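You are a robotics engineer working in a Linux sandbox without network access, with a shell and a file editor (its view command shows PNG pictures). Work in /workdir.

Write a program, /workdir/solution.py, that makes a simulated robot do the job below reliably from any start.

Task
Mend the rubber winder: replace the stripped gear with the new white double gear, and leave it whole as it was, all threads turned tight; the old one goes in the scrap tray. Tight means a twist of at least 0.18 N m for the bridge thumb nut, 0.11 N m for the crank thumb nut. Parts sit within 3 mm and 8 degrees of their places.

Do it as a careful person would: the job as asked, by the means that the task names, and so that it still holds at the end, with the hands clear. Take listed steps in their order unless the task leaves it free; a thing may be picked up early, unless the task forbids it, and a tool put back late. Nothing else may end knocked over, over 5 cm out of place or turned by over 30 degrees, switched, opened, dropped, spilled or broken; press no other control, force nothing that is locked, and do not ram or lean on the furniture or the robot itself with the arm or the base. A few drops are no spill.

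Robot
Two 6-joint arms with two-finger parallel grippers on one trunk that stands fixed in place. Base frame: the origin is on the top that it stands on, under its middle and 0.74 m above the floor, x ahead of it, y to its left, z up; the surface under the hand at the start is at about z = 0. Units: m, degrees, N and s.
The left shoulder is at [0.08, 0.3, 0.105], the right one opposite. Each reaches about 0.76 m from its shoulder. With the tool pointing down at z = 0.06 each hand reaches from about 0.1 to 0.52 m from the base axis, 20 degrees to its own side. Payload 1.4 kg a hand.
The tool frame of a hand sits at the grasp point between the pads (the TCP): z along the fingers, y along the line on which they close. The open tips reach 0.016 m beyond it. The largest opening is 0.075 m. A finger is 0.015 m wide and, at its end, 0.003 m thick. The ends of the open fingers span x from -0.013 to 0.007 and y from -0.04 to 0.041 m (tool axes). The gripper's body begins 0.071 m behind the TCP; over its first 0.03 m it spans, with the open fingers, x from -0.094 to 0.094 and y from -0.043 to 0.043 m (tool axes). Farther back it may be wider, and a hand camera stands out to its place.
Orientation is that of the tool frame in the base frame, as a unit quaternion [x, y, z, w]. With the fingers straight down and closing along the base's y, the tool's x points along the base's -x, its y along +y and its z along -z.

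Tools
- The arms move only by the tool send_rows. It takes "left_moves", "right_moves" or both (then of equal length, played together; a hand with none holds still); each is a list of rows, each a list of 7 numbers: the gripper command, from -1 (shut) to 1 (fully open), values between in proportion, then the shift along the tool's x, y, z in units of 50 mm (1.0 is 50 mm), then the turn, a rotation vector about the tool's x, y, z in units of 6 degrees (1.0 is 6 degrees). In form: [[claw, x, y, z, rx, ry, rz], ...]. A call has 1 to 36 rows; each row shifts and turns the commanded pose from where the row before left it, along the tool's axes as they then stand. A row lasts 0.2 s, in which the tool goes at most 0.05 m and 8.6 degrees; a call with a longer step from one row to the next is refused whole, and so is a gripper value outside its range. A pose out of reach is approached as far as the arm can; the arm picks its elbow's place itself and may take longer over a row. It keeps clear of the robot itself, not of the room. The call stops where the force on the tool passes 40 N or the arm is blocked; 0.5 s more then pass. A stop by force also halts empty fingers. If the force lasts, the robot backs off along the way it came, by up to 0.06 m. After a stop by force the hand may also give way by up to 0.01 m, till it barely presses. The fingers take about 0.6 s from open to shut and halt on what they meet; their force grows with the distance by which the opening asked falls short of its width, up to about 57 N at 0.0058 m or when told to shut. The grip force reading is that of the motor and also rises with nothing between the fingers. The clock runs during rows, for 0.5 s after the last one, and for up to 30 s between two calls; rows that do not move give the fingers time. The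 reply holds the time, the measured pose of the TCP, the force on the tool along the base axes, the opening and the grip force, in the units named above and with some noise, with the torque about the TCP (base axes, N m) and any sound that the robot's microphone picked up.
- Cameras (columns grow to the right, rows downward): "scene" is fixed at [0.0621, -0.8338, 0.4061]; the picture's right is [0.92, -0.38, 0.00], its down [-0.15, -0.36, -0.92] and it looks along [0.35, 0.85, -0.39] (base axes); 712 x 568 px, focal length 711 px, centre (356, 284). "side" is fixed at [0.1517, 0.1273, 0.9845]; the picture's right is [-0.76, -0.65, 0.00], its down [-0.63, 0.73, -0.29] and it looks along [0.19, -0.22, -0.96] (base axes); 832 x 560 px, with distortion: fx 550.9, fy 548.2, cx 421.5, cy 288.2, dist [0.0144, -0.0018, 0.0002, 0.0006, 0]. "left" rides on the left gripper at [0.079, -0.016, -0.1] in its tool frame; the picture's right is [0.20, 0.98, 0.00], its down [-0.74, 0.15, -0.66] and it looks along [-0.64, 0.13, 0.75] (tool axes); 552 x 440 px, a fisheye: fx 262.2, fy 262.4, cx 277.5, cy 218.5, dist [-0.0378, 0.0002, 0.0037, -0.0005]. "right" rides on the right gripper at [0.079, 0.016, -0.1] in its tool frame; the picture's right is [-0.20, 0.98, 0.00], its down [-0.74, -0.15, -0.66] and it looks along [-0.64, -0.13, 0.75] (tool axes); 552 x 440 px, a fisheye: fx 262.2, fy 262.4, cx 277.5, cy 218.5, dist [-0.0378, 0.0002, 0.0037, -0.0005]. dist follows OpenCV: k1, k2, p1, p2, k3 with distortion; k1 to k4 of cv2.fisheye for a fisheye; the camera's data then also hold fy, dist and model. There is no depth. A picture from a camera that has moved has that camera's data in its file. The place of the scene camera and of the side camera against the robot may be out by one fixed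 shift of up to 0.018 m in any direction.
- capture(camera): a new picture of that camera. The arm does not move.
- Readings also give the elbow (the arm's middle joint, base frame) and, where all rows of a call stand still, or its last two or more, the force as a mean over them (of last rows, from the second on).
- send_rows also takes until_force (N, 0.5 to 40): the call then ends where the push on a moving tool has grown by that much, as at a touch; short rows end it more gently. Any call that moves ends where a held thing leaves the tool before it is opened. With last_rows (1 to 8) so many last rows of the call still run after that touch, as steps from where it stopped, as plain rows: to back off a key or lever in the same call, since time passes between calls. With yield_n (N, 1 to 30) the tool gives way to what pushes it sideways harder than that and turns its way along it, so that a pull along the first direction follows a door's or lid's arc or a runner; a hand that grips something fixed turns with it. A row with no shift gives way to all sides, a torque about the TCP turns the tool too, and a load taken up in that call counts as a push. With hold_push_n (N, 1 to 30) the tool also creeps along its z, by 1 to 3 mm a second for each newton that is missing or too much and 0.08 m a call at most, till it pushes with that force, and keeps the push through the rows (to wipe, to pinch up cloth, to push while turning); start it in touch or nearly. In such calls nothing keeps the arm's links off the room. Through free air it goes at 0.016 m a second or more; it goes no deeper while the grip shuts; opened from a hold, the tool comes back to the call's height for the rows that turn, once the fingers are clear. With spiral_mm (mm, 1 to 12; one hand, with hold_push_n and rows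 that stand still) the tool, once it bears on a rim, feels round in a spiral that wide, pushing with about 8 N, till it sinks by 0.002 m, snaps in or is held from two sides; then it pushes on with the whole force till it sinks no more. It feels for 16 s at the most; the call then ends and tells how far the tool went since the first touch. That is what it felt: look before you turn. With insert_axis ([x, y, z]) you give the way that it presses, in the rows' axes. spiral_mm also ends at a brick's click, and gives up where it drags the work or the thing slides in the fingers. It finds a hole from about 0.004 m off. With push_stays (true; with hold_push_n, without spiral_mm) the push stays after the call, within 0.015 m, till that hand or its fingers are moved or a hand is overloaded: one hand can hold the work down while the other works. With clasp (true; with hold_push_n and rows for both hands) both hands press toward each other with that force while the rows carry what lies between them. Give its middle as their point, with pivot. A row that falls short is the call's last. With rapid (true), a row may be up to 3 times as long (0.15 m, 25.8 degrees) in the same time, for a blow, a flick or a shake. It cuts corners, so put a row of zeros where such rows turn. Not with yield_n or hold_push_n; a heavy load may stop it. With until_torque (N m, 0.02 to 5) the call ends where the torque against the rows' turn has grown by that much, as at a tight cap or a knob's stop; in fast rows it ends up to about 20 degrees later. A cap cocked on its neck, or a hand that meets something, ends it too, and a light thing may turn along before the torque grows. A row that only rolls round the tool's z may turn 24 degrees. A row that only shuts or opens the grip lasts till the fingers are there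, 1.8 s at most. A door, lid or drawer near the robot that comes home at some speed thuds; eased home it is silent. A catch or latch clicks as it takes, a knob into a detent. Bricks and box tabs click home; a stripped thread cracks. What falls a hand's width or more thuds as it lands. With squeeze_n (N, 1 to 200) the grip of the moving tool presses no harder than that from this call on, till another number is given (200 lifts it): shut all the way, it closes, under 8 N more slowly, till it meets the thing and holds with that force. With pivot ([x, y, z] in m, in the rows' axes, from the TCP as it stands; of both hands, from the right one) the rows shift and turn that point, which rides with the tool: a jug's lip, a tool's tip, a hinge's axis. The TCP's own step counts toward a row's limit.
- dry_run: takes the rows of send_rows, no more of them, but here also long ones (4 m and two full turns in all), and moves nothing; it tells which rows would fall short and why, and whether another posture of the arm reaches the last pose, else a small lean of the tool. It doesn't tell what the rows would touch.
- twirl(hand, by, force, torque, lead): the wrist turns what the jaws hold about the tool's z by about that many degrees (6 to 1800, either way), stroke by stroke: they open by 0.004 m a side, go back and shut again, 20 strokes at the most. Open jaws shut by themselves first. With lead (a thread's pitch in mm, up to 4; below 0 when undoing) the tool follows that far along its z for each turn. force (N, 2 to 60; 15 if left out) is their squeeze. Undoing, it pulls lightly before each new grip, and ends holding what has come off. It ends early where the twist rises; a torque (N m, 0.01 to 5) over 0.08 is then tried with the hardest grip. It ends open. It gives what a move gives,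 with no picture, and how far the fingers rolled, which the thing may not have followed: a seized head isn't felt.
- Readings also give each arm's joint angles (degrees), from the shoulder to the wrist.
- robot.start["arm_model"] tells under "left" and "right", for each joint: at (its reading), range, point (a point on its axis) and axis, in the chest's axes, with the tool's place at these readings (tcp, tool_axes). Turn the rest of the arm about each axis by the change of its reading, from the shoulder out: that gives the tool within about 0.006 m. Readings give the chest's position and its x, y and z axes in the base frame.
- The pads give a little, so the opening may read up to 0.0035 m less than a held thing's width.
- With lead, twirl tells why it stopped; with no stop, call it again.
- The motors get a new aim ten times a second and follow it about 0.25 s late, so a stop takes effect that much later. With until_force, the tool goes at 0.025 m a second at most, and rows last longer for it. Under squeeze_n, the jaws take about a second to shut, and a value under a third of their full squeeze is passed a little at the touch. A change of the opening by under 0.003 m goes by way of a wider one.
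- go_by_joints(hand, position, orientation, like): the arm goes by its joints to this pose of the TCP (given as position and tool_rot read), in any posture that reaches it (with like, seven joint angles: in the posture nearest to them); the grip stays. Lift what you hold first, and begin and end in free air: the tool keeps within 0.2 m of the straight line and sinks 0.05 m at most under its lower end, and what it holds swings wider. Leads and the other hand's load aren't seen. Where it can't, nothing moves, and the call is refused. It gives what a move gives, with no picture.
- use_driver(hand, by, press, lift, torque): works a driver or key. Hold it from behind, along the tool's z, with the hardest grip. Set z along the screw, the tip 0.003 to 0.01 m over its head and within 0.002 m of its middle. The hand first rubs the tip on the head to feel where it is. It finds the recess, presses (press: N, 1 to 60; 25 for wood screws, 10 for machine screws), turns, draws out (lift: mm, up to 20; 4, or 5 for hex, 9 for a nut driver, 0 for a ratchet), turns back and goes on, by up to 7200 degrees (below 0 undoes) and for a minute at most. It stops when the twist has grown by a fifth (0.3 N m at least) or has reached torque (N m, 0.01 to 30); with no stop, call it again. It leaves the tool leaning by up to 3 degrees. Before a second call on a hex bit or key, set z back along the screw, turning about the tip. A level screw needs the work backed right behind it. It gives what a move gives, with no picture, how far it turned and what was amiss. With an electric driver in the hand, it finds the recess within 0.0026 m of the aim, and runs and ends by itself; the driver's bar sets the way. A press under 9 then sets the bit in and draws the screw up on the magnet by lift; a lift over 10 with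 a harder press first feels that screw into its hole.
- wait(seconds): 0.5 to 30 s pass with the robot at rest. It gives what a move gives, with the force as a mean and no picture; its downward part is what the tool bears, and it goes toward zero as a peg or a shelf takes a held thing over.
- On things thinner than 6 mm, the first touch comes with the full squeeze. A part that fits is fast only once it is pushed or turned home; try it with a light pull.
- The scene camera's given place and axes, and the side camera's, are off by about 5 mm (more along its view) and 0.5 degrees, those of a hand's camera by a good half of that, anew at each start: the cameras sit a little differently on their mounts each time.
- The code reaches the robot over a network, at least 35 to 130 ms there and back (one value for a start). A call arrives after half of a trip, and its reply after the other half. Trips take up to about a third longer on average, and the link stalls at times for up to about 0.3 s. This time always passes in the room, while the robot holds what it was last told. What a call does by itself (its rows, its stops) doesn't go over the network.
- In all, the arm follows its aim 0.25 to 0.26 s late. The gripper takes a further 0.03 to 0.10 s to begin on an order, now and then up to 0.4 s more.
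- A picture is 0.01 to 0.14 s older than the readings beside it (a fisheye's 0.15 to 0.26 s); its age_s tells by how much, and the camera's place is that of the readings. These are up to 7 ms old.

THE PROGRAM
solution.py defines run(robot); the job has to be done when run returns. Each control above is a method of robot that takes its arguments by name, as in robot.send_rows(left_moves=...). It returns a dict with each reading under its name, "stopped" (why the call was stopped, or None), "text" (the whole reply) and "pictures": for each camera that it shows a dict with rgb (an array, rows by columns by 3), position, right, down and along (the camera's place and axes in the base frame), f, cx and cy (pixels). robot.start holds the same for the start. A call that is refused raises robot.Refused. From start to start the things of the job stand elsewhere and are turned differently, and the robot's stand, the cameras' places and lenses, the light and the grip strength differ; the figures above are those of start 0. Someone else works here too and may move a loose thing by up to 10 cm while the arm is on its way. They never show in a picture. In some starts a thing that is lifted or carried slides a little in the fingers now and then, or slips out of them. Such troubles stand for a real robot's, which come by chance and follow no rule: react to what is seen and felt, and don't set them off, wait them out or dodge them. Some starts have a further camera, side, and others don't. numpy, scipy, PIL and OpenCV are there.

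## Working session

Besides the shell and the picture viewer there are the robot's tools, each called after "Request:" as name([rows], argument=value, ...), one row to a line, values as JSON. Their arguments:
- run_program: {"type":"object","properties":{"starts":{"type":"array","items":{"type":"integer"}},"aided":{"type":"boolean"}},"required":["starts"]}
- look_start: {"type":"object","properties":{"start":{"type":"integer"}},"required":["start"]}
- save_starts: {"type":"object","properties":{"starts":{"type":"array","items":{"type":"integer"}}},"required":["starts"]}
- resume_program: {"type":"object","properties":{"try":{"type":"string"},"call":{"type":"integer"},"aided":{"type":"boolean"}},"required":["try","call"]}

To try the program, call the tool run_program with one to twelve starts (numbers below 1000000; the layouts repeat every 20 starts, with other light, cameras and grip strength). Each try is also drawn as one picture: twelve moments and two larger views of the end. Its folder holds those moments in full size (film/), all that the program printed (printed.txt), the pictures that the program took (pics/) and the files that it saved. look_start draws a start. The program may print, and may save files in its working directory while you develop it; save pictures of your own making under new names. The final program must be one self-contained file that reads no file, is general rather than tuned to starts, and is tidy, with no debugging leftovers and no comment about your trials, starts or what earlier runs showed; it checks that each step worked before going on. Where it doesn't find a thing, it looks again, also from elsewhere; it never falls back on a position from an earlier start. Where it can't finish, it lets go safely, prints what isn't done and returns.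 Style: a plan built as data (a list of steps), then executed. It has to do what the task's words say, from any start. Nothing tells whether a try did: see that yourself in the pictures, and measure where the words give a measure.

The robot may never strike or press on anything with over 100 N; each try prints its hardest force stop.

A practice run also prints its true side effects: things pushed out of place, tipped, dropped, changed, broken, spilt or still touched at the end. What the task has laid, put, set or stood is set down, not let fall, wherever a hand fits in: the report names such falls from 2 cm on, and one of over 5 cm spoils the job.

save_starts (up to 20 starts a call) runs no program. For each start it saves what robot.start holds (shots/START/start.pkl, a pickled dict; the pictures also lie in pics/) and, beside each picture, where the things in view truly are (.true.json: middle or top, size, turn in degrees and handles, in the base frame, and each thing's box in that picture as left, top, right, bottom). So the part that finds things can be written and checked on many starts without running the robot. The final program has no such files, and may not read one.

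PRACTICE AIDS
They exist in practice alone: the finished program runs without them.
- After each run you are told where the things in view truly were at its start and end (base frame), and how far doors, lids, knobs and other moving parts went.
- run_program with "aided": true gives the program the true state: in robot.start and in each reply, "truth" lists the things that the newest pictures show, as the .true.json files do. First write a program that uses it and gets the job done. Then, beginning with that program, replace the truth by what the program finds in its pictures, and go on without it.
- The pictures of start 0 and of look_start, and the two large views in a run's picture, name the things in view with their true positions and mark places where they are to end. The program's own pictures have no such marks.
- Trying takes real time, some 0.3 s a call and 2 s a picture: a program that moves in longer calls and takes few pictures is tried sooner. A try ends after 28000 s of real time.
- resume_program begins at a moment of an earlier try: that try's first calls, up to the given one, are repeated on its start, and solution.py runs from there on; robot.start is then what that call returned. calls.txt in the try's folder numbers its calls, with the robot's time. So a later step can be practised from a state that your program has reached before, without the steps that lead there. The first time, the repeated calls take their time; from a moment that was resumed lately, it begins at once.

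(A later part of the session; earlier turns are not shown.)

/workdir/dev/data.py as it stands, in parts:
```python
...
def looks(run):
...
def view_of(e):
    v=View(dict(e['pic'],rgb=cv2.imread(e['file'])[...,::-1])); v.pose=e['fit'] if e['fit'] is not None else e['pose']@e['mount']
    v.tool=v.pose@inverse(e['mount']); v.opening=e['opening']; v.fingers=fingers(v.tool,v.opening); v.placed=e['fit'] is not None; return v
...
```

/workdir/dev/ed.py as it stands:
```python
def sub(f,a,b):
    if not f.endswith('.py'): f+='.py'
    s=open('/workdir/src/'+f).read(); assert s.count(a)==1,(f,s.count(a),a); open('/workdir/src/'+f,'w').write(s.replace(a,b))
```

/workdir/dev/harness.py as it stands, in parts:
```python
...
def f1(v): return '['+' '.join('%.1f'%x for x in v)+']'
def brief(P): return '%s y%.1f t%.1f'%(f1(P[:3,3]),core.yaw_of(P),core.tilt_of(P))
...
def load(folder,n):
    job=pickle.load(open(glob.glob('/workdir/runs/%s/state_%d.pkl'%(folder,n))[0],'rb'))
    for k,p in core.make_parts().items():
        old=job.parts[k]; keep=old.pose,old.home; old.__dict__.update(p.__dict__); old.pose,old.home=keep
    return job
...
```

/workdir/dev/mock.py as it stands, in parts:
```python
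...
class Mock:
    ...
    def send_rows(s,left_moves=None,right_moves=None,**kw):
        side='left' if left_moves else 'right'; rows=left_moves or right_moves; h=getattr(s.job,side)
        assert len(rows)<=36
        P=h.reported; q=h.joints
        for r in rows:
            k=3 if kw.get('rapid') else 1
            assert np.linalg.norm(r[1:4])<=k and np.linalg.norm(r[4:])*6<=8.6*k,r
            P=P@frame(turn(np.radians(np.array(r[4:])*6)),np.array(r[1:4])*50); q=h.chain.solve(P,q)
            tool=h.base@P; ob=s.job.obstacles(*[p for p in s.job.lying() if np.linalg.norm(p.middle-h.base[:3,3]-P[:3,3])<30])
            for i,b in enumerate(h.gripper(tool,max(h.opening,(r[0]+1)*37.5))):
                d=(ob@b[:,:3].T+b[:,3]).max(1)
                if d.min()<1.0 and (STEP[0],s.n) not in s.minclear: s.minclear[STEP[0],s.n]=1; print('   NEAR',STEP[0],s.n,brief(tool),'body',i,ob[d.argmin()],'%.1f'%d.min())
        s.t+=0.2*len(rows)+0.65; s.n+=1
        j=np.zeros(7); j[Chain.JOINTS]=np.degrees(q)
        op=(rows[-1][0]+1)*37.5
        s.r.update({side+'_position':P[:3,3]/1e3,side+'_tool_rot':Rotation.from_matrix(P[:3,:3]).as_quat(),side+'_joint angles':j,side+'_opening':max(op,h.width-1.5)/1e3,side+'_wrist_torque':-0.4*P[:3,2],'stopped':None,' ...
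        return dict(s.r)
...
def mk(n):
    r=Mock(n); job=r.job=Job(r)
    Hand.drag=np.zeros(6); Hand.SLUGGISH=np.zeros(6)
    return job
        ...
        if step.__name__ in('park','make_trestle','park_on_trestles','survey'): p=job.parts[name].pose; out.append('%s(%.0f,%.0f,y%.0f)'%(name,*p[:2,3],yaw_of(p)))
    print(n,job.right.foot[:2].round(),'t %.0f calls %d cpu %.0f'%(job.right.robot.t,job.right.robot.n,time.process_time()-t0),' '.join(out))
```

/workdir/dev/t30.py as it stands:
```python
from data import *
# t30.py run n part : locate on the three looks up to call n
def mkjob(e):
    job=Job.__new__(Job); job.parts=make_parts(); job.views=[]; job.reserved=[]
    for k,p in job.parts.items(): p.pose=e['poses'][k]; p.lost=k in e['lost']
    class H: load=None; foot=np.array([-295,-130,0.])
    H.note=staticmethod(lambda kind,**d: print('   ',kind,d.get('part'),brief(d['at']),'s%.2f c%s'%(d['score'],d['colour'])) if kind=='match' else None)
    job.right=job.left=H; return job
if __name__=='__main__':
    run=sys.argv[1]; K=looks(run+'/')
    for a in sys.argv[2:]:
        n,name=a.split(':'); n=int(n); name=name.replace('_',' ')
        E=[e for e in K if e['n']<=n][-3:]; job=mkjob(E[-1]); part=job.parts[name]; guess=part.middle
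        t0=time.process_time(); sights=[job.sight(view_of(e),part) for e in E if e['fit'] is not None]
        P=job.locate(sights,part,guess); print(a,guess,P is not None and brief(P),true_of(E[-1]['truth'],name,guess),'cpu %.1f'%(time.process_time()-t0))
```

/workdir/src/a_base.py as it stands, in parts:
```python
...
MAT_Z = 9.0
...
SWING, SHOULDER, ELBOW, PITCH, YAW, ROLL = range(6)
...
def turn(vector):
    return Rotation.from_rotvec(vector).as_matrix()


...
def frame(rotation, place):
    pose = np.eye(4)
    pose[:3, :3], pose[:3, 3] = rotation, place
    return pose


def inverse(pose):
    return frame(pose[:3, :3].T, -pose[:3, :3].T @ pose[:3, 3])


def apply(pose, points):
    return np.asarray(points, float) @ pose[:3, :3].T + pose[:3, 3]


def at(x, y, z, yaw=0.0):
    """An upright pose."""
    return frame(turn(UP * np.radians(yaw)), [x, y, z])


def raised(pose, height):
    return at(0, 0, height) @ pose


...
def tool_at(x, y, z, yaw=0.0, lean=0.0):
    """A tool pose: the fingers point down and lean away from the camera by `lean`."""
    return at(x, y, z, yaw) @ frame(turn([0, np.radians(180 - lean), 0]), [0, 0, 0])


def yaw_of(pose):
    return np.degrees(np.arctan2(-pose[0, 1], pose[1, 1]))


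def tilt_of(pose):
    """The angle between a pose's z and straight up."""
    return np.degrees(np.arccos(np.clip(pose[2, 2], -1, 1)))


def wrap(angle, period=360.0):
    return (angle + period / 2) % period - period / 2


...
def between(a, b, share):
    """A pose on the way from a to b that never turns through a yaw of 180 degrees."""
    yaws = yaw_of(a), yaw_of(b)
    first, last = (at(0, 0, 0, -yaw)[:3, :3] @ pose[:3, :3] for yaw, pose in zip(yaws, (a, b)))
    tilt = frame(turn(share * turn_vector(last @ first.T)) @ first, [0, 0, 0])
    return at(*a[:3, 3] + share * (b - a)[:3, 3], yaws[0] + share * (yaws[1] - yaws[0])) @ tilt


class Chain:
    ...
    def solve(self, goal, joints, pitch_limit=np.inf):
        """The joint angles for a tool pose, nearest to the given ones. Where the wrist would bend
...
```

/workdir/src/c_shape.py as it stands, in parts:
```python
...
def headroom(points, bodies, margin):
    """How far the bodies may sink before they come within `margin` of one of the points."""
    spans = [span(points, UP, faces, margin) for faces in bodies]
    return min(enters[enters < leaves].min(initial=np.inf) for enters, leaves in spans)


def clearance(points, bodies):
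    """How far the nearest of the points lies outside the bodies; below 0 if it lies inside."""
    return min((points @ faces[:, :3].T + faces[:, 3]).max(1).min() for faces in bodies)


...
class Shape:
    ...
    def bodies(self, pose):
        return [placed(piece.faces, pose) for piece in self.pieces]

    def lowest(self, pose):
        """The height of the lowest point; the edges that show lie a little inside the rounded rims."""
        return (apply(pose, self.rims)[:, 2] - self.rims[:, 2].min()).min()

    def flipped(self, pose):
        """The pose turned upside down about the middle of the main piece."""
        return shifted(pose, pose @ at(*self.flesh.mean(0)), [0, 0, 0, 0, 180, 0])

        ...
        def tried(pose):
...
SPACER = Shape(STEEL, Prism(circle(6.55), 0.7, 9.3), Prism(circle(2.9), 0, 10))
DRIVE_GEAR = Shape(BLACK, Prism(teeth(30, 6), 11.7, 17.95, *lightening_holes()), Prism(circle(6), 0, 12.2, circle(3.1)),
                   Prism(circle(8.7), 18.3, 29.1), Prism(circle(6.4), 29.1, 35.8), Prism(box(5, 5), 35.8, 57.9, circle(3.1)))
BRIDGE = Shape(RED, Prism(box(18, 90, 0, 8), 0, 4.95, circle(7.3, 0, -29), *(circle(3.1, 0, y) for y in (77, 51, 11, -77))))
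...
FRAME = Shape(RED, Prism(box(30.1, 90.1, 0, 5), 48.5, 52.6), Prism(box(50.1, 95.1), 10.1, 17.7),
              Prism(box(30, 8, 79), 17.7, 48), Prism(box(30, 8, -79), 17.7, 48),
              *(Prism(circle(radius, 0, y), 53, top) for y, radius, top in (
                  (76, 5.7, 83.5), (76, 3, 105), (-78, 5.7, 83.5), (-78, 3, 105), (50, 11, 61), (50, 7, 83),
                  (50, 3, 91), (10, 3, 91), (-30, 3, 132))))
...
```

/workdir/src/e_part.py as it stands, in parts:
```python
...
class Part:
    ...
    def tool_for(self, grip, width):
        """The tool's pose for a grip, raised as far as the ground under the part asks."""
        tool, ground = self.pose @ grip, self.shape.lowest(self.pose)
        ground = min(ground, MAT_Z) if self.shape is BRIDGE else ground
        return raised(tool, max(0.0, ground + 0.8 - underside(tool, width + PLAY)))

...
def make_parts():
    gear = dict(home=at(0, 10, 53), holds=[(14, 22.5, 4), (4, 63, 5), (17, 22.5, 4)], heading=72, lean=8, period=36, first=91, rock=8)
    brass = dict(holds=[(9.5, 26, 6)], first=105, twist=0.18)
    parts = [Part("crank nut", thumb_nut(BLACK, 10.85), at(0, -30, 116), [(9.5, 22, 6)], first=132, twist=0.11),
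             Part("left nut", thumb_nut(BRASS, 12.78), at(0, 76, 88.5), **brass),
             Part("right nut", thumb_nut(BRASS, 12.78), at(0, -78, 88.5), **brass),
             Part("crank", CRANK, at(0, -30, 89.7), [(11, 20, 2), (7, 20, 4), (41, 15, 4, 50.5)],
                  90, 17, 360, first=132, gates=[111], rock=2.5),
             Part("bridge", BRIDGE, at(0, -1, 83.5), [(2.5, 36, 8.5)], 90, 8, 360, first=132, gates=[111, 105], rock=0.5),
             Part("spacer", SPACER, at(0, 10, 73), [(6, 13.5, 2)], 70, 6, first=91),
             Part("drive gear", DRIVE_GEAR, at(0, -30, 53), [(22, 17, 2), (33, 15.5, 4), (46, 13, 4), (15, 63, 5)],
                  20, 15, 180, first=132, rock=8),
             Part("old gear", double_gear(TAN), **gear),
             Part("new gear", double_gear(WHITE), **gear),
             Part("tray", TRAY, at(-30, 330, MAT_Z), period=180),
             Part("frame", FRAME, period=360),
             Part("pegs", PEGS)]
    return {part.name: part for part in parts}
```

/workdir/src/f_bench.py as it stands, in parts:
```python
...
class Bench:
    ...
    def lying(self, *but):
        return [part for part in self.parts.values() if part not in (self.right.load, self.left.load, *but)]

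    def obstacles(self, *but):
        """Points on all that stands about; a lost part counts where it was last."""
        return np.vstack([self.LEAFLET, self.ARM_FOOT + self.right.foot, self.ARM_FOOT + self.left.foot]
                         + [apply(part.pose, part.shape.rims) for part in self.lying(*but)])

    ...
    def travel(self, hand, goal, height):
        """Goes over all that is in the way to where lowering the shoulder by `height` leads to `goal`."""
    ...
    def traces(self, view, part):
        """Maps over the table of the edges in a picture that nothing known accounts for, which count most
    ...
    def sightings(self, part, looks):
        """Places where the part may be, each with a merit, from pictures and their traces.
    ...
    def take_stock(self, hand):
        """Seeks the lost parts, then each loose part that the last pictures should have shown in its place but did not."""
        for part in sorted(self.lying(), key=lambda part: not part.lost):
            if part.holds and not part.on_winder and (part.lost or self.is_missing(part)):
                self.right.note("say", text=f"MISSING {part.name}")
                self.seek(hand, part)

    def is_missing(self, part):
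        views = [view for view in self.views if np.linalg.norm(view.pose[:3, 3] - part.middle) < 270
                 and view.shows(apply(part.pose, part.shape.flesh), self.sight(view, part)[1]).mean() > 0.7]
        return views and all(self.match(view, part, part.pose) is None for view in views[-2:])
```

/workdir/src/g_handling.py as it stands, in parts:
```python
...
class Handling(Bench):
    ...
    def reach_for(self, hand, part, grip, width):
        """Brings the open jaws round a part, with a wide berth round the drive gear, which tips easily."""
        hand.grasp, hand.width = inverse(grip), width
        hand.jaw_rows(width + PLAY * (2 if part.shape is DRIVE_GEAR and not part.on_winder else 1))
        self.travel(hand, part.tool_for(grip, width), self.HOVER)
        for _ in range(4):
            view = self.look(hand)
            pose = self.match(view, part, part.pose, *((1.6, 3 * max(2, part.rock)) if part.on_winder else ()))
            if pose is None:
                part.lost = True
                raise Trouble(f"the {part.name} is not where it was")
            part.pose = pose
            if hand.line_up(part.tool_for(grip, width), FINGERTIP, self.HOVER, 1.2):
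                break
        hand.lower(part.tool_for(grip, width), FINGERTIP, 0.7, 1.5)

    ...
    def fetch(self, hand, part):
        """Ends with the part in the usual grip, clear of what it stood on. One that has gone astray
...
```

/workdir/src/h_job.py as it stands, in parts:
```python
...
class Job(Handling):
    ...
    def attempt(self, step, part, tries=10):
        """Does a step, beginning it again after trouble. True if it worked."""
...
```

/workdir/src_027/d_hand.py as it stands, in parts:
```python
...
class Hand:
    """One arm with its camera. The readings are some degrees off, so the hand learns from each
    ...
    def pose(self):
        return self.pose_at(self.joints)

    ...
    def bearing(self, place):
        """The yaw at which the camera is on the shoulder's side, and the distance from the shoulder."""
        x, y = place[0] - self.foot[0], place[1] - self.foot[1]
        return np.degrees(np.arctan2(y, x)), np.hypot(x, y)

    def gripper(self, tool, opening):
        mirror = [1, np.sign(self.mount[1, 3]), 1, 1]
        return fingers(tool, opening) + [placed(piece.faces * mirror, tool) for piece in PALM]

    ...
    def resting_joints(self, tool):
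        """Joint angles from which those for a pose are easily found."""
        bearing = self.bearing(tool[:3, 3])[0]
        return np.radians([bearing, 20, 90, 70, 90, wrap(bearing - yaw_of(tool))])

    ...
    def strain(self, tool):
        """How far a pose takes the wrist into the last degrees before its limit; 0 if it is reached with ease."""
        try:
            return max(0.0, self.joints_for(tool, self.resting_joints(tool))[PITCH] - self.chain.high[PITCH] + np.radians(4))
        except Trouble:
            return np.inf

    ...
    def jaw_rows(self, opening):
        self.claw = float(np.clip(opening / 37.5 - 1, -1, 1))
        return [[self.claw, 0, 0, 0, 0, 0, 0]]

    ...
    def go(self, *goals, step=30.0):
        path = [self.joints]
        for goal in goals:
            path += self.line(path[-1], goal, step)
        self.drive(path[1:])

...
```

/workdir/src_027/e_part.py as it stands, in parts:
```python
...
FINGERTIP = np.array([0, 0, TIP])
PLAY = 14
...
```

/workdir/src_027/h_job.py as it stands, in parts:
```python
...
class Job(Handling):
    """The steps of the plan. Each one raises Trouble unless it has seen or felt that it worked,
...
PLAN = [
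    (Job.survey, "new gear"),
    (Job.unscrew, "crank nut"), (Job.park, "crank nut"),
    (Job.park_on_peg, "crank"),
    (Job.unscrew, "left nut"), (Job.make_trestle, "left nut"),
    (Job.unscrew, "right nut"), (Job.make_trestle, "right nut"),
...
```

```bash
cd /workdir; cat > dev/e55.py <<'E'
from ed import sub
sub('e_part','''        turned = abs(wrap(yaw_of(self.pose) - yaw_of(self.home))) * (self.period == 360)
''','''        turned = abs(wrap(yaw_of(self.pose) - yaw_of(self.home), self.period)) if self.period >= 180 else 0
''')
sub('f_bench','''    def take_stock(self, hand):
        """Seeks the lost parts, then each loose part that the last pictures should have shown in its place but did not."""
        for part in sorted(self.lying(), key=lambda part: not part.lost):
            if part.holds and not part.on_winder and (part.lost or self.is_missing(part)):
''','''    def take_stock(self, hand, wanted):
        """Seeks the wanted part if it is lost, then each loose part that the last pictures should have shown but did not."""
        if wanted.lost:
            self.seek(hand, wanted)
        for part in self.lying():
            if part.holds and not part.on_winder and not part.lost and self.is_missing(part):
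''')
sub('h_job','self.take_stock(hand)','self.take_stock(hand, part)')
sub('h_job','''(60, -170)))
        self.seek(hand, part)''','''(60, -170)))
        if part.lost:
            self.seek(hand, part)''')
sub('g_handling','''            last, end = at(*way * 45) @ first, at(*way * 35) @ part.pose
            if (headroom(np.vstack([obstacles, rims]), hand.gripper(first, 0), 2) > 0 and not hand.strain(first)
                    and headroom(obstacles, hand.gripper(last, 0), 2) > 0 and not hand.strain(last)):
''','''            last, end = at(*way * 45) @ first, at(*way * 40) @ part.pose
            swept = [body for share in np.linspace(0, 1, 5) for body in hand.gripper(between(first, last, share), 0)]
            if (headroom(rims, hand.gripper(first, 0), 2) > 0 and not hand.strain(first) + hand.strain(last)
                    and headroom(obstacles, swept, 2) > 0):
''')
E
cd dev; python e55.py; cat > t62.py <<'E'
from mock import *
import io,contextlib,copy
COM={'crank':[0,16,22],'drive gear':[0,0,20],'new gear':[0,0,6.3],'old gear':[0,0,6.3],'left nut':[0,0,8.8],'right nut':[0,0,8.8],'crank nut':[0,0,8.6],'spacer':[0,0,5],'bridge':[0,0,2.5]}
def settle(part,pose):
    pts=np.vstack([r[:,:3] for p in part.shape.pieces for r in p.rims]); pts=pts[ConvexHull(pts).vertices]; c=np.array(COM[part.name],float); R=pose[:3,:3]; w=apply(pose,c)
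    H=lambda R:-((pts-c)@R[2]).min()
    for s in (1.5,0.4):
        for _ in range(150):
            C=[turn(np.radians(s)*np.array([np.cos(a),np.sin(a),0]))@R for a in np.arange(24)*np.pi/12]; B=min(C,key=H)
            if H(B)>H(R)-1e-3: break
            R=B
    P=frame(R,w-R@c); return raised(P,MAT_Z-part.shape.lowest(P))
n=int(sys.argv[1]); job=mk(n); Job.grip_for=gf
with contextlib.redirect_stdout(io.StringIO()):
    for step,name in PLAN[:12]: STEP[0]=step.__name__+' '+name; assert job.attempt(step,job.parts[name],1)
h=job.right; rng=np.random.default_rng(n); trail=[]
def seek(job,hand,part): part.pose=settle(part,part.pose); part.lost=False; trail.append('t%.0f'%tilt_of(part.pose))
Job.seek=seek
su=Job.stand_up
def stand_up(job,hand):
    p=hand.load; su(job,hand); trail.append('up%.0f'%tilt_of(p.pose)); p.lost=True
Job.stand_up=stand_up
nu=Job.nudge
def nudge(job,hand,part):
    nu(job,hand,part); e=[x for x in LOG if x['kind']=='say'][-1]['text']; a,b=[np.array(x.split(']')[0].split(),float) for x in e.split('[')[1:]]; part.pose=at(*(b-a)*40/45)@part.pose; trail.append('nudge')
Job.nudge=nudge
for name in sys.argv[2].replace('_',' ').split(','):
    part=job.parts[name]; keep=part.pose
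    for k in range(int(sys.argv[3])):
        while True:
            P=settle(part,frame(Rotation.random(random_state=rng).as_matrix(),[rng.uniform(-130,170),rng.uniform(-380,200),30]))
            if headroom(job.obstacles(part),part.shape.bodies(P),0.5)>0 and clearance(apply(P,part.shape.rims),FRAME.bodies(np.eye(4)))>0: break
        part.pose=P; part.lost=False; trail[:]=['t%.0f'%tilt_of(P)]; out=io.StringIO(); t0=time.process_time(); STEP[0]=name+str(k)
        try:
            with contextlib.redirect_stdout(out): job.fetch(h,part)
            res='ok'
        except Trouble as e: res='FAIL '+str(e)
        h.load=None; part.pose=keep; part.lost=False; del LOG[:]
        if res!='ok' or len(trail)>3 or out.getvalue(): print(n,name,f1(P[:2,3]),'d%.0f'%h.bearing(P[:3,3])[1],' '.join(trail),res,'NEAR'*bool(out.getvalue()),'cpu %.0f'%(time.process_time()-t0),flush=True)
        h.go(tool_at(*h.pose[:2,3],250,yaw_of(h.pose),0)) if h.bearing(h.pose[:3,3])[1]<300 and res!='ok' and 0 else 0
E
(timeout 560 python t62.py 0 crank,new_gear,left_nut 14 > o1.txt 2>&1 &) ; timeout 560 python t62.py 4 drive_gear,spacer,bridge,crank_nut 12 > o2.txt 2>&1; sleep 5; cat o1.txt o2.txt
```

```text
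0 crank [106.8 152.0] d491 t90 up52 t90 up0 t22 ok NEAR cpu 5
0 crank [111.8 -391.2] d483 t90 up0 t22 ok NEAR cpu 11
0 crank [69.8 -5.0] d386 t90 up34 t90 up26 t33 up0 t21 ok NEAR cpu 5
0 crank [11.0 -200.5] d314 t90 up25 t33 up0 t21 ok NEAR cpu 2
0 crank [125.4 -351.5] d475 t90 up0 t21 ok NEAR cpu 11
0 crank [-51.5 -350.2] d328 t90 up36 t90 up0 t21 ok NEAR cpu 2
0 crank [56.8 157.2] d454 t90 up26 t33 up0 t21 ok NEAR cpu 5
0 crank [157.6 -115.2] d453 t35 up0 t21 ok NEAR cpu 2
0 crank [151.4 180.9] d544 t90 up64 t90 up26 t33 up0 t21 ok NEAR cpu 6
0 crank [118.3 146.7] d497 t90 up44 t90 up26 t33 up0 t21 ok NEAR cpu 5
0 crank [135.9 -249.7] d447 t90 up26 t33 up0 t21 ok NEAR cpu 3
0 crank [38.4 -211.6] d343 t90 up25 t34 up0 t21 ok NEAR cpu 2
0 crank [151.9 -350.6] d498 t146 up62 t90 up0 t21 ok NEAR cpu 2
0 new gear [118.5 9.8] d436 t180 up86 t90 up34 t0 ok  cpu 9
0 new gear [126.3 -157.0] d422 t180 up86 t90 up34 t0 ok  cpu 8
0 new gear [-7.8 127.0] d385 t180 up104 t180 up86 t90 up34 t0 ok  cpu 12
0 new gear [79.4 90.3] d434 t180 up86 t90 up34 t0 ok  cpu 10
0 new gear [158.2 -84.6] d455 t180 up86 t90 up34 t0 ok  cpu 9
0 new gear [87.4 -48.9] d391 t180 up86 t90 up34 t0 ok  cpu 9
0 new gear [-51.7 -268.9] d280 t180 up86 t90 up25 t0 ok  cpu 8
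0 left nut [141.3 82.2] d485 t180 up102 t90 up0 t0 ok  cpu 5
0 left nut [87.2 30.1] d414 t180 up104 t90 up26 t0 ok  cpu 4
0 left nut [-74.2 55.9] d289 t40 up0 t0 ok NEAR cpu 4
0 left nut [145.6 -330.2] d484 t180 up102 t90 up0 t0 ok  cpu 3
0 left nut [116.8 -94.5] d413 t180 up102 t90 up0 t0 ok  cpu 4
4 drive gear [72.5 -301.4] d361 t122 up54 t25 up0 t0 ok NEAR cpu 2
4 drive gear [-27.6 -253.0] d250 t122 up44 t25 ok NEAR cpu 1
4 drive gear [-74.2 -113.2] d172 t122 up33 t25 up0 t0 ok NEAR cpu 4
4 drive gear [118.5 -212.8] d373 t124 up34 t25 up0 t0 ok  cpu 3
4 drive gear [-109.2 -158.4] d139 t122 FAIL a place is out of reach  cpu 2
4 drive gear [153.2 -239.4] d413 t122 up74 t25 up0 t0 ok NEAR cpu 2
4 drive gear [166.5 28.0] d441 t123 up38 t25 ok NEAR cpu 7
4 drive gear [-2.7 -189.5] d250 t123 up33 t25 ok NEAR cpu 2
4 spacer [-88.7 -362.2] d280 t180 up106 t90 up0 t0 ok  cpu 2
4 spacer [-52.5 140.5] d332 t90 up0 t0 ok NEAR cpu 3
4 spacer [73.2 88.2] d386 t180 up104 t90 up0 t0 ok  cpu 5
4 spacer [59.0 -267.8] d334 t180 up104 t90 up26 t0 ok  cpu 3
4 bridge [91.8 -299.9] d378 t108 nudge t108 nudge t108 nudge t108 nudge t108 nudge t108 nudge FAIL the bridge cannot be taken up NEAR cpu 10
4 bridge [26.0 -327.9] d336 t180 up92 t180 FAIL there is no room for the bridge  cpu 28
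4 bridge [70.0 -328.7] d373 t92 nudge t92 nudge t92 nudge t92 nudge t92 nudge t92 nudge FAIL the bridge cannot be taken up NEAR cpu 11
4 bridge [137.7 -365.4] d450 t88 nudge t88 nudge t88 nudge t88 nudge t88 nudge t88 nudge FAIL the bridge cannot be taken up NEAR cpu 10
4 bridge [-109.8 -374.3] d279 t180 up92 t180 up92 t180 up92 t180 up92 t180 up92 t180 up92 FAIL the bridge cannot be taken up  cpu 30
4 bridge [140.3 -323.8] d432 t89 nudge t89 nudge t89 nudge t89 nudge t89 nudge t89 nudge FAIL the bridge cannot be taken up NEAR cpu 10
4 bridge [38.0 -266.2] d314 t180 nudge t180 FAIL there is no room for the bridge NEAR cpu 24
4 crank nut [-31.9 -317.1] d284 t180 up106 t90 up0 t0 ok  cpu 2
4 crank nut [89.0 82.4] d396 t180 up104 t90 up0 t0 ok  cpu 6
4 crank nut [134.3 -68.6] d385 t180 up106 t90 up0 t0 ok  cpu 4
4 crank nut [-53.1 -321.6] d271 t180 up106 t90 up0 t0 ok  cpu 2
```

```bash
cd /workdir/dev; python - <<'E'
s=open('t62.py').read()
s=s.replace("part.pose=settle(part,part.pose); part.lost=False;","part.pose=settle(part,part.pose); part.pose=part.shape.flipped(part.pose) if part.shape in (BRIDGE,SPACER) and tilt_of(part.pose)>95 else part.pose; part.lost=False;")
s=s.replace("        part.pose=P; part.lost=False; trail[:]","        part.pose=P; seek(job,h,part); trail[:]")
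s=s.replace("res='FAIL '+str(e)","res='FAIL '+str(e)+' '+'>'.join(f.name for f in traceback.extract_tb(e.__traceback__)[2:])")
s=s.replace("'NEAR'*bool(out.getvalue())","out.getvalue()[:120].strip()").replace("len(trail)>3","len(trail)>5")
s=s.replace("rng.uniform(-130,170),rng.uniform(-380,200)","rng.uniform(*XR),rng.uniform(*YR)").replace("n=int(sys.argv[1]);","n=int(sys.argv[1]); XR,YR=eval(sys.argv[4]) if len(sys.argv)>4 else ((-130,170),(-380,200));")
open('t62.py','w').write(s)
s=open('mock.py').read().replace("np.linalg.norm(p.middle-h.base[:3,3]-P[:3,3])<30]","np.linalg.norm(p.middle-h.base[:3,3]-P[:3,3])<max(30,p.shape.radius+12 if p.holds and tilt_of(p.pose)>10 else 0)]")
open('mock.py','w').write(s)
E
(timeout 560 python t62.py 0 crank,new_gear,left_nut,drive_gear,spacer 12 "(-135,-20),(-400,150)" > o1.txt 2>&1 &) ; timeout 560 python t62.py 4 drive_gear,spacer,crank,crank_nut,new_gear 12 "(-135,-20),(-400,150)" > o2.txt 2>&1; sleep 15; cat o1.txt o2.txt | cut -c1-200
```

```text
0 crank [-44.2 -411.2] d377 t90 up0 t22 ok NEAR crank0 252 [-38.0 -388.6 54.3] y-134.4 t133.7 body 0 [ -25.87 -386.82   53.42] 0.2 cpu 13
0 crank [-41.8 -373.2] d351 t90 up0 t21 ok NEAR crank1 272 [49.5 -351.1 54.2] y-121.9 t133.8 body 0 [  60.95 -346.74   53.48] 0.3 cpu 12
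0 crank [-22.9 -149.0] d273 t35 up0 t21 ok NEAR crank3 327 [63.0 -200.8 55.0] y-5.1 t150.8 body 0 [  68.86 -193.87   53.08] -0.7 cpu 1
0 crank [-33.4 -276.5] d300 t90 up26 t34 up0 t21 ok NEAR crank4 361 [-24.4 -325.6 28.3] y-124.6 t141.8 body 0 [  -9.64 -327.58   25.83] -1.6
   NEAR crank4 362 [-24.4 -3 cpu 8
0 crank [-108.6 -175.6] d192 t90 up26 t33 up0 t21 ok NEAR crank9 480 [-18.8 -265.1 43.3] y-70.3 t149.6 body 0 [  -6.1  -252.46   29.84] 0.2 cpu 4
0 crank [-67.9 -331.3] d303 t90 up26 t38 up0 t22 ok NEAR crank10 516 [-44.9 -345.2 28.3] y-129.5 t141.8 body 0 [ -30.32 -348.41   25.8 ] -1.6
   NEAR crank10 517 [-44.9 cpu 8
0 crank [-129.7 -82.3] d172 t147 up112 t90 up0 t21 ok NEAR crank11 527 [-126.2 -80.8 58.0] y15.0 t175.0 body 4 [-228.38 -102.55  179.2 ] 0.2
   NEAR crank11 529 [-129.5 -8 cpu 5
0 new gear [-60.7 -14.7] d261 t180 up94 t180 up86 t90 up25 t0 ok  cpu 11
0 new gear [-41.2 -280.6] d295 t90 up0 t0 ok NEAR new gear6 736 [-41.3 -307.0 84.3] y-128.8 t140.5 body 1 [ -60.93 -274.95   66.15] 0.3 cpu 1
0 new gear [-69.4 -63.6] d235 t180 up104 t180 up86 t90 up34 t0 ok  cpu 11
0 new gear [-63.9 -53.7] d243 t180 up104 t180 up86 t90 up34 t0 ok  cpu 11
0 left nut [-109.1 72.2] d275 t180 up112 t180 up102 t90 up0 t0 ok  cpu 6
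0 left nut [-109.6 -82.9] d191 t90 up26 t0 ok NEAR left nut4 1039 [-101.5 -96.0 54.3] y70.6 t144.1 body 0 [-115.23  -86.45   33.79] 0.3 cpu 3
0 drive gear [-94.7 -351.5] d298 t123 up38 t25 up0 t0 ok NEAR drive gear1 1254 [-51.3 -367.0 84.4] y-130.2 t169.7 body 1 [ -68.29 -356.19   66.04] -0.2 cpu 2
0 drive gear [-48.1 -355.4] d334 t123 up34 t25 ok NEAR drive gear2 1274 [-64.4 -348.2 80.2] y-13.1 t165.1 body 0 [ -55.96 -329.42   64.96] 0.4
   NEAR drive gear2 1289 cpu 1
0 drive gear [-107.1 -134.7] d188 t25 up0 t0 ok NEAR drive gear3 1310 [-51.4 -155.9 79.2] y75.2 t159.3 body 0 [ -73.41 -143.27   66.9 ] -0.7 cpu 1
0 drive gear [-77.9 -108.9] d218 t24 up0 t0 ok NEAR drive gear4 1331 [-52.5 -148.1 78.6] y-94.6 t163.2 body 1 [ -76.23 -147.27   66.9 ] -2.2 cpu 2
4 drive gear [-55.6 -325.4] d272 t122 up34 t25 up0 t0 ok NEAR drive gear1 286 [-19.1 -326.1 81.6] y40.3 t159.8 body 0 [ -36.71 -308.39   66.9 ] -0.2 cpu 2
4 drive gear [-97.3 -279.7] d211 t122 FAIL a place is out of reach stand_up>stand_up>set_down>travel>hover>line>joints_for  cpu 1
4 drive gear [-38.3 -241.1] d235 t124 FAIL a place is out of reach stand_up>stand_up>set_down>travel>hover>line>joints_for NEAR drive gear3 301 [-42.0 -278.0 74.1] y-124.1 t139.7 body 1 [ -68.23 -248.
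4 drive gear [-127.5 -189.9] d132 t122 FAIL a place is out of reach stand_up>stand_up>set_down>travel>hover>line>joints_for  cpu 1
4 drive gear [-96.7 12.3] d206 t124 up38 t25 up0 t0 ok NEAR drive gear6 350 [-30.3 -337.4 82.2] y-129.1 t170.0 body 1 [ -50.23 -326.26   65.55] -1.1
   NEAR drive gear6 363 cpu 8
4 drive gear [-57.3 -395.0] d325 t24 up0 t0 ok NEAR drive gear8 403 [-39.8 -391.7 83.0] y-121.3 t161.2 body 1 [ -56.29 -380.06   66.9 ] 0.2 cpu 1
4 drive gear [-62.4 -136.8] d183 t124 FAIL a place is out of reach stand_up>stand_up>set_down>travel>hover>line>joints_for  cpu 2
4 spacer [-81.4 -11.7] d202 t180 ok NEAR spacer11 628 [-62.7 2.8 61.4] y96.0 t164.2 body 2 [ -2.89 -30.57 132.  ] -1.3 cpu 0
4 crank [-58.3 101.1] d297 t152 up72 t90 up26 t90 up0 t21 ok  cpu 9
4 crank [-62.3 -262.1] d226 t90 FAIL a place is out of reach reach_for>travel>hover>line>joints_for  cpu 0
4 crank [-57.8 -350.0] d289 t90 up0 t21 ok NEAR crank7 828 [-68.8 -399.2 54.1] y32.3 t133.6 body 0 [ -81.08 -398.14   53.57] 0.3 cpu 13
4 crank [-108.8 -26.4] d171 t90 FAIL a place is out of reach stand_up>stand_up>set_down>travel>hover>line>joints_for  cpu 4
4 crank [-30.4 -386.2] d334 t90 up25 t30 up0 t21 ok NEAR crank9 868 [-75.7 -352.5 25.9] y-52.7 t140.9 body 0 [ -63.52 -352.06   30.17] -0.7
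   NEAR crank9 869 [-75.7 -35 cpu 2
4 crank [-61.0 -316.5] d262 t90 up26 t33 up0 t22 ok NEAR crank10 904 [-10.0 -325.3 43.3] y-83.9 t149.4 body 0 [   5.29 -315.95   29.84] 0.2 cpu 4
4 crank [-136.7 -108.1] d111 t90 up0 t21 ok NEAR crank11 915 [-96.7 -182.3 103.3] y-110.0 t156.4 body 2 [-178.78 -157.45  179.1 ] 0.3 cpu 3
4 crank nut [-132.6 -196.2] d131 t180 FAIL a place is out of reach stand_up>stand_up>set_down>travel>hover>line>joints_for  cpu 1
4 crank nut [-90.8 -212.3] d175 t90 FAIL a place is out of reach stand_up>stand_up>set_down>travel>hover>line>joints_for  cpu 1
4 crank nut [-92.3 128.3] d300 t90 FAIL the crank nut cannot be reached where it lies nudge>nudge  cpu 2
4 crank nut [-28.7 -150.5] d218 t90 up46 t50 up0 t0 ok NEAR crank nut5 991 [-21.6 -140.2 49.7] y-94.2 t159.4 body 1 [ -34.84 -136.06   27.81] 0.5
   NEAR crank nut5 993 [-2 cpu 5
4 crank nut [-70.6 -295.0] d240 t180 FAIL a place is out of reach stand_up>stand_up>set_down>travel>hover>line>joints_for  cpu 0
4 new gear [-123.6 -109.9] d123 t180 FAIL a place is out of reach stand_up>stand_up>set_down>travel>hover>line>joints_for  cpu 4
4 new gear [-128.0 -82.2] d127 t0 up0 t0 ok NEAR new gear9 1306 [-100.2 -76.7 62.2] y-4.8 t173.3 body 4 [-194.39  -78.99  179.1 ] -1.7
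   NEAR new gear9 1308 [-1 cpu 7
```

```bash
cd /workdir; cat > dev/e56.py <<'E'
from ed import sub
sub('g_handling','''        """Brings the open jaws round a part, with a wide berth round the drive gear, which tips easily."""
        hand.grasp, hand.width = inverse(grip), width
        hand.jaw_rows(width + PLAY * (2 if part.shape is DRIVE_GEAR and not part.on_winder else 1))
        self.travel(hand, part.tool_for(grip, width), self.HOVER)
''','''        """Brings the open jaws round a part. A tall one that stands loose gets a wide berth."""
        rims = apply(part.pose, part.shape.rims) - apply(part.pose @ grip, FINGERTIP)
        berth = 0 if part.on_winder else max(0, rims[np.hypot(*rims.T[:2]) < 30, 2].max() - self.HOVER)
        hand.grasp, hand.width, height = inverse(grip), width, self.HOVER + berth
        hand.jaw_rows(width + PLAY + berth / 2)
        self.travel(hand, part.tool_for(grip, width), height)
''')
sub('g_handling','FINGERTIP, self.HOVER, 1.2)','FINGERTIP, height, 1.2)')
E
cd dev; python e56.py; python - <<'E'
s=open('t62.py').read()
s=s.replace("h=job.right;","""jf=Hand.joints_for; BAD=[0]
def joints_for(h,goal,near):
    try: return jf(h,goal,near)
    except Trouble:
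        try: q=np.degrees(h.chain.solve(inverse(h.base)@goal,near,h.chain.high[PITCH]-0.03))
        except Trouble: q='nosolve'
        BAD[0]='%s %s from %s'%(brief(goal),q,np.degrees(near).round()); raise
Hand.joints_for=joints_for
h=job.right;""").replace("[2:])","[2:])+' '+str(BAD[0])")
open('t62.py','w').write(s)
E
timeout 560 python t62.py 4 drive_gear,spacer,crank,crank_nut 12 "(-135,-20),(-400,150)" > o2.txt 2>&1; cat o2.txt | sed 's/stand_up>stand_up>set_down>//; s/FAIL a place is out of reach//' | cut -c1-230
```

```text
4 drive gear [-97.3 -279.7] d211 t122  travel>hover>line>joints_for>joints_for [-42.7 -299.8 73.7] y50.5 t135.1 [ -59.07    3.57  117.3    71.48   46.44 -117.39] from [ -58.    7.  116.   75.   47. -117.]  cpu 1
4 drive gear [-38.3 -241.1] d235 t124  travel>hover>line>joints_for>joints_for [-34.2 -275.7 69.0] y55.6 t134.8 [ -54.09    4.25  117.89   72.63   46.83 -117.42] from [ -54.    7.  117.   75.   47. -117.]  cpu 1
4 drive gear [-124.7 -180.3] d131 t25 up0 t0 ok NEAR drive gear4 308 [-105.3 -187.6 92.9] y-55.6 t170.4 body 2 [-194.39 -180.81  179.1 ] 0.3
   NEAR drive gear4 310 cpu 8
4 drive gear [-127.5 -189.9] d132 t122  travel>hover>line>joints_for>joints_for [-34.2 -275.8 68.7] y55.6 t134.8 [ -54.11    4.25  117.97   72.53   46.82 -117.45] from [ -54.    7.  117.   75.   47. -117.]  cpu 1
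4 drive gear [-106.6 -240.8] d178 t0 up0 t0 ok NEAR drive gear7 370 [-91.4 -253.7 95.0] y-41.4 t162.1 body 4 [-185.43 -169.9   179.1 ] 0.2
   NEAR drive gear7 372 [ cpu 1
4 drive gear [-62.4 -136.8] d183 t124  travel>hover>line>joints_for>joints_for [7.5 -267.3 82.7] y62.9 t135.1 [ -46.57    2.61  116.16   66.95   45.36 -117.08] from [ -46.    6.  115.   71.   46. -116.]  cpu 2
4 spacer [-81.4 -11.7] d202 t180 ok NEAR spacer11 628 [-62.7 2.8 61.4] y96.0 t164.2 body 2 [ -2.89 -30.57 132.  ] -1.3 cpu 0
4 crank [-58.3 101.1] d297 t152 up72 t90 up26 t90 up0 t21 ok  cpu 9
4 crank [-62.3 -262.1] d226 t90  reach_for>travel>hover>line>joints_for>joints_for [-122.0 -277.8 59.0] y37.8 t140.2 [ -73.63  -23.75  141.43   62.79   50.18 -117.17] from [ -73.  -21.  140.   66.   51. -117.]  cpu 0
4 crank [-57.8 -350.0] d289 t90 up0 t21 ok NEAR crank7 828 [-68.8 -399.2 54.1] y32.3 t133.6 body 0 [ -81.08 -398.14   53.57] 0.3 cpu 13
4 crank [-108.8 -26.4] d171 t90  travel>hover>line>joints_for>joints_for [-34.7 -303.5 64.4] y51.9 t135.1 [ -57.92    6.43  116.4    69.92   46.54 -117.68] from [ -57.   10.  116.   73.   47. -117.]  cpu 4
4 crank [-30.4 -386.2] d334 t90 up25 t30 up0 t21 ok NEAR crank9 868 [-75.7 -352.5 25.9] y-52.7 t140.9 body 0 [ -63.52 -352.06   30.17] -0.7
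   NEAR crank9 869 [-75.7 -35 cpu 2
4 crank [-61.0 -316.5] d262 t90 up26 t33 up0 t22 ok NEAR crank10 904 [-10.0 -325.3 43.3] y-83.9 t149.4 body 0 [   5.29 -315.95   29.84] 0.2 cpu 4
4 crank [-136.7 -108.1] d111 t90 up0 t21 ok NEAR crank11 915 [-96.7 -182.3 103.3] y-110.0 t156.4 body 2 [-178.78 -157.45  179.1 ] 0.3 cpu 3
4 crank nut [-132.6 -196.2] d131 t180  travel>hover>line>joints_for>joints_for [-33.8 -302.4 63.4] y51.9 t135.0 [ -57.66    6.28  116.8    69.35   46.43 -117.36] from [ -57.   10.  116.   73.   47. -117.]  cpu 1
4 crank nut [-90.8 -212.3] d175 t90  travel>hover>line>joints_for>joints_for [-33.8 -302.5 62.5] y51.9 t135.0 [ -57.65    6.42  116.87   69.21   46.45 -117.35] from [ -57.   10.  116.   73.   47. -117.]  cpu 1
4 crank nut [-92.3 128.3] d300 t90 FAIL the crank nut cannot be reached where it lies nudge>nudge [-89.8 135.5 33.8] y-142.3 t145.7 [  81.95    7.47  128.64   48.58  124.05 -139.44] from [  60.   20.   90.   70.   90. -158.]  cpu 
4 crank nut [-28.7 -150.5] d218 t90 up46 t50 up0 t0 ok NEAR crank nut5 991 [-21.5 -140.2 50.3] y-94.2 t159.2 body 1 [ -34.84 -136.06   27.81] 0.9
   NEAR crank nut5 993 [-2 cpu 5
4 crank nut [-70.6 -295.0] d240 t180  travel>hover>line>joints_for>joints_for [-55.1 -322.9 63.5] y45.7 t135.1 [ -64.      5.95  117.16   69.47   46.49 -117.49] from [ -63.   10.  116.   73.   47. -117.]  cpu 1
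```

```bash
cd /workdir; cat > dev/e57.py <<'E'
from ed import sub
sub('d_hand','''        """How far a pose takes the wrist into the last degrees before its limit; 0 if it is reached with ease."""
        try:
            return max(0.0, self.joints_for(tool, self.resting_joints(tool))[PITCH] - self.chain.high[PITCH] + np.radians(4))
        except Trouble:
            return np.inf
''','''        """How far a pose takes the wrist into the last degrees before its limits; 0 if it is reached with ease."""
        try:
            left = np.degrees(self.chain.high - np.abs(self.joints_for(tool, self.resting_joints(tool))))
        except Trouble:
            return np.inf
        return max(0.0, 4 - left[PITCH], 10 - left[ROLL])
''')
sub('g_handling','(30, (90, -90, 45, -45, 0))','(30, (90, -90, 70, -70, 0))')
E
cd dev; python e57.py; cat > t63.py <<'E'
from t30 import *
# rank of the true place among the sightings, after each lookout of each seek
for d in sys.argv[1:]:
    L=pickle.load(open(d+'/log.pkl','rb')); run=os.path.basename(d); K={e['n']:e for e in looks(run+'/')}
    fr=[q for x in L if x['kind']=='look' and x.get('truth') for q in x['truth'] if q['name']=='winder frame'][:1]
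    if not fr: continue
    w0=-np.array([round(fr[0]['centre'][0]*200)/200,round(fr[0]['centre'][1]*200)/200,0])*1e3
    buf=[]; name=None; ep=None; eps=[]; skip=0
    for e in L:
        if e['kind']=='look':
            if skip: skip-=1
            else: buf.append(K[e['n']])
        if e['kind']=='say' and e['text'].startswith('INSPECT'):
            nm=e['text'][8:].split(' [')[0]
            if ep is None or ep[0]!=nm or len(buf)>2: ep=(nm,[]); eps.append(ep)
            ep[1].extend(buf[-2:]); buf=[]; skip=3
    for nm,E in eps[1:]:
        job=mkjob(E[-1]); part=job.parts[nm]; part.lost=True; S=[]; out=[]
        T=[np.array(t['centre'])*1e3+w0 for e in E for t in e['truth'] or [] if t['name']==TN[nm] and 'centre' in t]
        T=[t for t in T if all(np.linalg.norm(o.middle-t)>8 for o in job.parts.values() if o is not part and o.holds and not o.lost)]
        if not T: continue
        T=T[-1]
        for k,e in enumerate(E[:10]):
            v=view_of(e); S.append((v,job.traces(v,part)))
            if k%2:
                F=sorted(job.sightings(part,S),key=lambda f:-f[0]); tried=[]; r=None
                for m,p in F:
                    if np.linalg.norm(p-T)<15+0.25*part.shape.radius: r='%d(%.2f/%.2f)'%(len(tried),m,F[0][0]); break
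                    if all(np.linalg.norm(p-q)>16 for q in tried): tried.append(p)
                out.append(r or '-')
                if r and r[0]=='0': break
        if out and not out[0].startswith('0'): print(run,E[0]['n'],nm,T.round(),' '.join(out),flush=True)
        else: print('.',end='',flush=True)
E
(timeout 570 python t63.py /workdir/runs/026_start6* > o1.txt 2>&1 &) ; timeout 570 python t63.py /workdir/runs/026_start7* /workdir/runs/024_start4[025]  /workdir/runs/024_start5[467] > o2.txt 2>&1; sleep 20; cat o1.txt o2.txt
```

```text
026_start61 311 new gear [ 4.  7. 97.] 2(0.10/0.13)
026_start61 325 new gear [ 4.  7. 97.] 2(0.10/0.13)
026_start61 339 new gear [ 4.  7. 97.] 2(0.10/0.13)
026_start61 353 new gear [ 4.  7. 97.] 2(0.10/0.13)
026_start61 367 new gear [ 4.  7. 97.] 2(0.10/0.13)
.............026_start64 347 drive gear [  12. -141.   57.] 3(0.06/0.19) 3(0.06/0.23)
..026_start64 626 left nut [ 252. -410.    7.] - - - - -
026_start64 773 left nut [ 252. -410.    7.] - -
026_start64 803 left nut [ 252. -410.    7.] - - - -
....026_start65 453 spacer [-13. -17.  76.] 6(0.11/0.19) 6(0.15/0.25) 7(0.15/0.25) 9(0.15/0.25) 9(0.15/0.25)
...................026_start68 308 new gear [41. 10. 52.] -
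026_start68 382 drive gear [  0. -30.  82.] 3(0.09/0.16)
026_start68 433 spacer [ 0. 10. 78.] 48(0.04/0.58) 64(0.04/0.42) 27(0.10/0.48) 30(0.10/0.43) 26(0.10/0.49)
....026_start69 367 spacer [-95. 103.  14.] 2(0.57/0.61)
....026_start70 344 drive gear [ -30. -113.   30.] - 1(0.14/0.14)
..................026_start71 539 left nut [ -30. -377.   16.] 1(0.07/0.08) 2(0.05/0.13) 4(0.04/0.14) 5(0.03/0.15) 5(0.05/0.14)
........................024_start42 611 crank nut [226.  52.  18.] 2(0.14/0.15) 1(0.14/0.15) 1(0.15/0.15) 1(0.15/0.15) 0(0.16/0.16)
....024_start54 480 left nut [13. -8. 96.] 5(0.09/0.51) 5(0.09/0.51) 5(0.09/0.54)
........024_start57 564 crank [ -3.  -2. 131.] - -
024_start57 595 crank [ -3.  -2. 131.] -
024_start57 624 crank [ -3.  -2. 131.] -
```

```bash
cd /workdir; diff -r src_027 src | grep -c '^[<>]'; grep -n "10 - left\[ROLL\]" src/d_hand.py; cmp solution.py sol_027.py && echo fallback-in-place; ps aux | grep -c "t6[23].py"; sed -n '/def traces/,/def inspect/p' src/f_bench.py
```

```text
241
88:        return max(0.0, 4 - left[PITCH], 10 - left[ROLL])
fallback-in-place
0
    def traces(self, view, part):
        """Maps over the table of the edges in a picture that nothing known accounts for, which count most
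        near the part's colour: those in the open, how much is in the open, and those on known things."""
        eye, known = view.pose[:3, 3], np.zeros(view.rgb.shape[:2], np.uint8)
        for other in [each for each in self.lying() if not each.lost] + [Part("mat", MAT)]:
            points = apply(other.pose, other.shape.edges(*self.sight(view, other), other.pose)[0])
            known[tuple(np.round(view.project(points)).astype(int).T[::-1])] = 1
        strange = (np.linalg.norm(view.slopes, axis=(0, 3)) > 0.022) & (cv2.dilate(known, np.ones((7, 7))) == 0)
        coloured = ndimage.uniform_filter(part.shape.colour(view.rgb / view.grey).astype(np.float32), 5)
        points = self.CELLS + UP * min(part.shape.middle[2], 12)
        pixels = view.project(points)
        seen = view.inside(pixels) & (np.linalg.norm(points - eye, axis=-1) < 2.0 * eye[2])
        seen[seen] = in_sight(points[seen], eye, view.fingers, 3.0)
        bare = seen.copy()
        bare[seen] = in_sight(points[seen], eye, self.sight(view, part)[1][2:], 1.0)
        weights = view.sample(strange * np.minimum(0.1 + 3 * coloured, 1), pixels)
        return [ndimage.gaussian_filter(each * 1.0, 0.33 * part.shape.radius, mode="constant")
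                for each in (weights * bare, bare, weights * (seen & ~bare))]

    def sightings(self, part, looks):
        """Places where the part may be, each with a merit, from pictures and their traces.
        Traces that go on to both sides, as those of a long edge do, count little."""
        def peaks(merits):
            tops = (merits > 0.03) & (merits == ndimage.maximum_filter(merits, int(part.shape.radius / 2) + 3))
            rings = np.argwhere(tops)[:, None] + circle(part.shape.radius + 4)
            beside = np.minimum(*np.hsplit(ndimage.map_coordinates(merits, np.moveaxis(rings, -1, 0), order=1), 2)).max(1)
            return zip(merits[tops] - 0.9 * np.minimum(beside, merits[tops]), self.CELLS[tops] + UP * lift)

        lift = min(part.shape.middle[2], 12)
        edges, bare, _ = np.sum([traces for _, traces in looks], axis=0)
        found = [(merit if on_mat(place) else 0.3 * merit, place) for merit, place in peaks(edges / (bare + 0.3))]
        for view, traces in looks:
            eye, bodies = view.pose[:3, 3], self.sight(view, part)[1][2:]
            for merit, place in peaks(0.4 * traces[2]):
                spans = [span(eye, place - eye, faces, 1.0) for faces in bodies]
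                first = min([enters for enters, leaves in spans if 0 < enters < leaves] + [1.0])
                found.append((merit, eye + (place - eye) * (first + lift / (place - eye)[2])))
        return found

    def inspect(self, hand, part, guess):
```

```bash
cd /workdir/dev; (timeout 280 python mock.py 0 1 4 9 > o1.txt 2>&1 &) ; timeout 280 python mock.py 15 11 19 10 > o2.txt 2>&1; sleep 10; cat o1.txt o2.txt | cut -c1-170
```

```text
   grip bridge rel yaw 45 lean 8 usual True
   grip right nut rel yaw 60 lean 0 usual True
   grip crank rel yaw 39 lean 17 usual True
0 [-295. -130.] t 1209 calls 533 cpu 30 new gear(-82,-235,y-99) crank nut(79,-130,y-19) left nut(-110,99,y16) right nut(-112,-1,y128) bridge(-112,48,y-1) spacer(-1,-170,y
   grip crank rel yaw 32 lean 17 usual True
   grip old gear rel yaw -30 lean 8 usual True
1 [-295. -230.] t 1221 calls 544 cpu 27 new gear(-27,-254,y36) crank nut(39,-170,y-24) left nut(5,-348,y-67) right nut(-88,-311,y1) bridge(-43,-329,y-111) spacer(-121,-71
   NEAR park_on_peg crank 62 [10.8 -30.3 150.4] y90.2 t158.4 body 0 [ -2.89 -30.57 132.  ] 0.6
   grip new gear rel yaw -30 lean 0 usual True
   grip right nut rel yaw -30 lean 0 usual True
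   grip crank rel yaw 34 lean 17 usual True
4 [-245. -130.] t 1227 calls 535 cpu 30 new gear(-108,-87,y-133) crank nut(109,-70,y-13) left nut(139,-141,y-42) right nut(39,-138,y-1) bridge(88,-140,y-92) spacer(-121,2
   grip crank rel yaw 44 lean 17 usual True
9 [-295.  -80.] t 1226 calls 530 cpu 30 new gear(-29,-157,y159) crank nut(69,-140,y-19) left nut(1,-266,y-60) right nut(-84,-213,y5) bridge(-42,-239,y-122) spacer(-122,29
   grip crank rel yaw 27 lean 17 usual True
15 [-245. -230.] t 1239 calls 547 cpu 29 new gear(2,-249,y-78) crank nut(99,-100,y-19) left nut(25,-338,y-73) right nut(-69,-301,y-1) bridge(-23,-319,y-112) spacer(39,-16
   grip bridge rel yaw 45 lean 8 usual True
   grip right nut rel yaw 60 lean 0 usual True
   grip crank rel yaw 44 lean 17 usual True
11 [-295.  -80.] t 1210 calls 526 cpu 31 new gear(-31,-259,y-27) crank nut(69,-140,y-19) left nut(-96,129,y19) right nut(-106,29,y127) bridge(-102,78,y-6) spacer(-62,-149
   grip crank rel yaw 32 lean 17 usual True
   grip old gear rel yaw -30 lean 8 usual True
19 [-295. -230.] t 1220 calls 541 cpu 30 new gear(-75,-178,y-19) crank nut(39,-170,y-24) left nut(89,-253,y-49) right nut(-11,-247,y19) bridge(38,-250,y-93) spacer(-121,-
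   NEAR park_on_peg crank 62 [10.8 -30.3 150.4] y90.2 t158.3 body 0 [ -2.89 -30.57 132.  ] 0.6
   grip crank rel yaw 34 lean 17 usual True
10 [-245. -130.] t 1231 calls 538 cpu 30 new gear(13,-192,y-171) crank nut(109,-70,y-13) left nut(2,-274,y-70) right nut(-85,-224,y0) bridge(-43,-248,y-120) spacer(-121,2
```

```bash
cd /workdir/dev; (timeout 400 python t62.py 15 drive_gear,crank,crank_nut,new_gear 8 "(-135,150),(-400,150)" > o1.txt 2>&1 &) ; timeout 400 python t62.py 4 drive_gear,crank,crank_nut,spacer 12 "(-135,-20),(-400,150)" > o2.txt 2>&1; sleep 5; cat o1.txt o2.txt | grep FAIL | sed 's/stand_up>stand_up>set_down>//; s/FAIL a place is out of reach//' | cut -c1-230; cat o1.txt o2.txt | wc -l
```

```text
15 drive gear [-121.3 -210.8] d125 t122  travel>joints_for>joints_for>solve [-127.1 -214.5 228.2] y33.6 t141.5 nosolve from [ 21.  14. 122.  82.  97. -10.]  cpu 5
15 crank [110.5 -24.3] d411 t90 up34 t90 up36 t90 up36 t90 up36 t90 up36 t90 up36 FAIL the crank cannot be taken up  [177.2 -11.9 28.0] y144.0 t149.2 [  21.4    53.42   49.52   86.28   61.37 -127.5 ] from [  27.   20.   90.   70. 
4 crank nut [-128.0 -114.2] d118 t90 FAIL the crank nut cannot be reached where it lies nudge>nudge [-151.2 -104.8 27.3] y-85.4 t150.0 [ 37.77 -28.08 148.92  76.71 114.73 127.1 ] from [ 15.  20.  90.  70.  90. 100.]  cpu 2
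33
```

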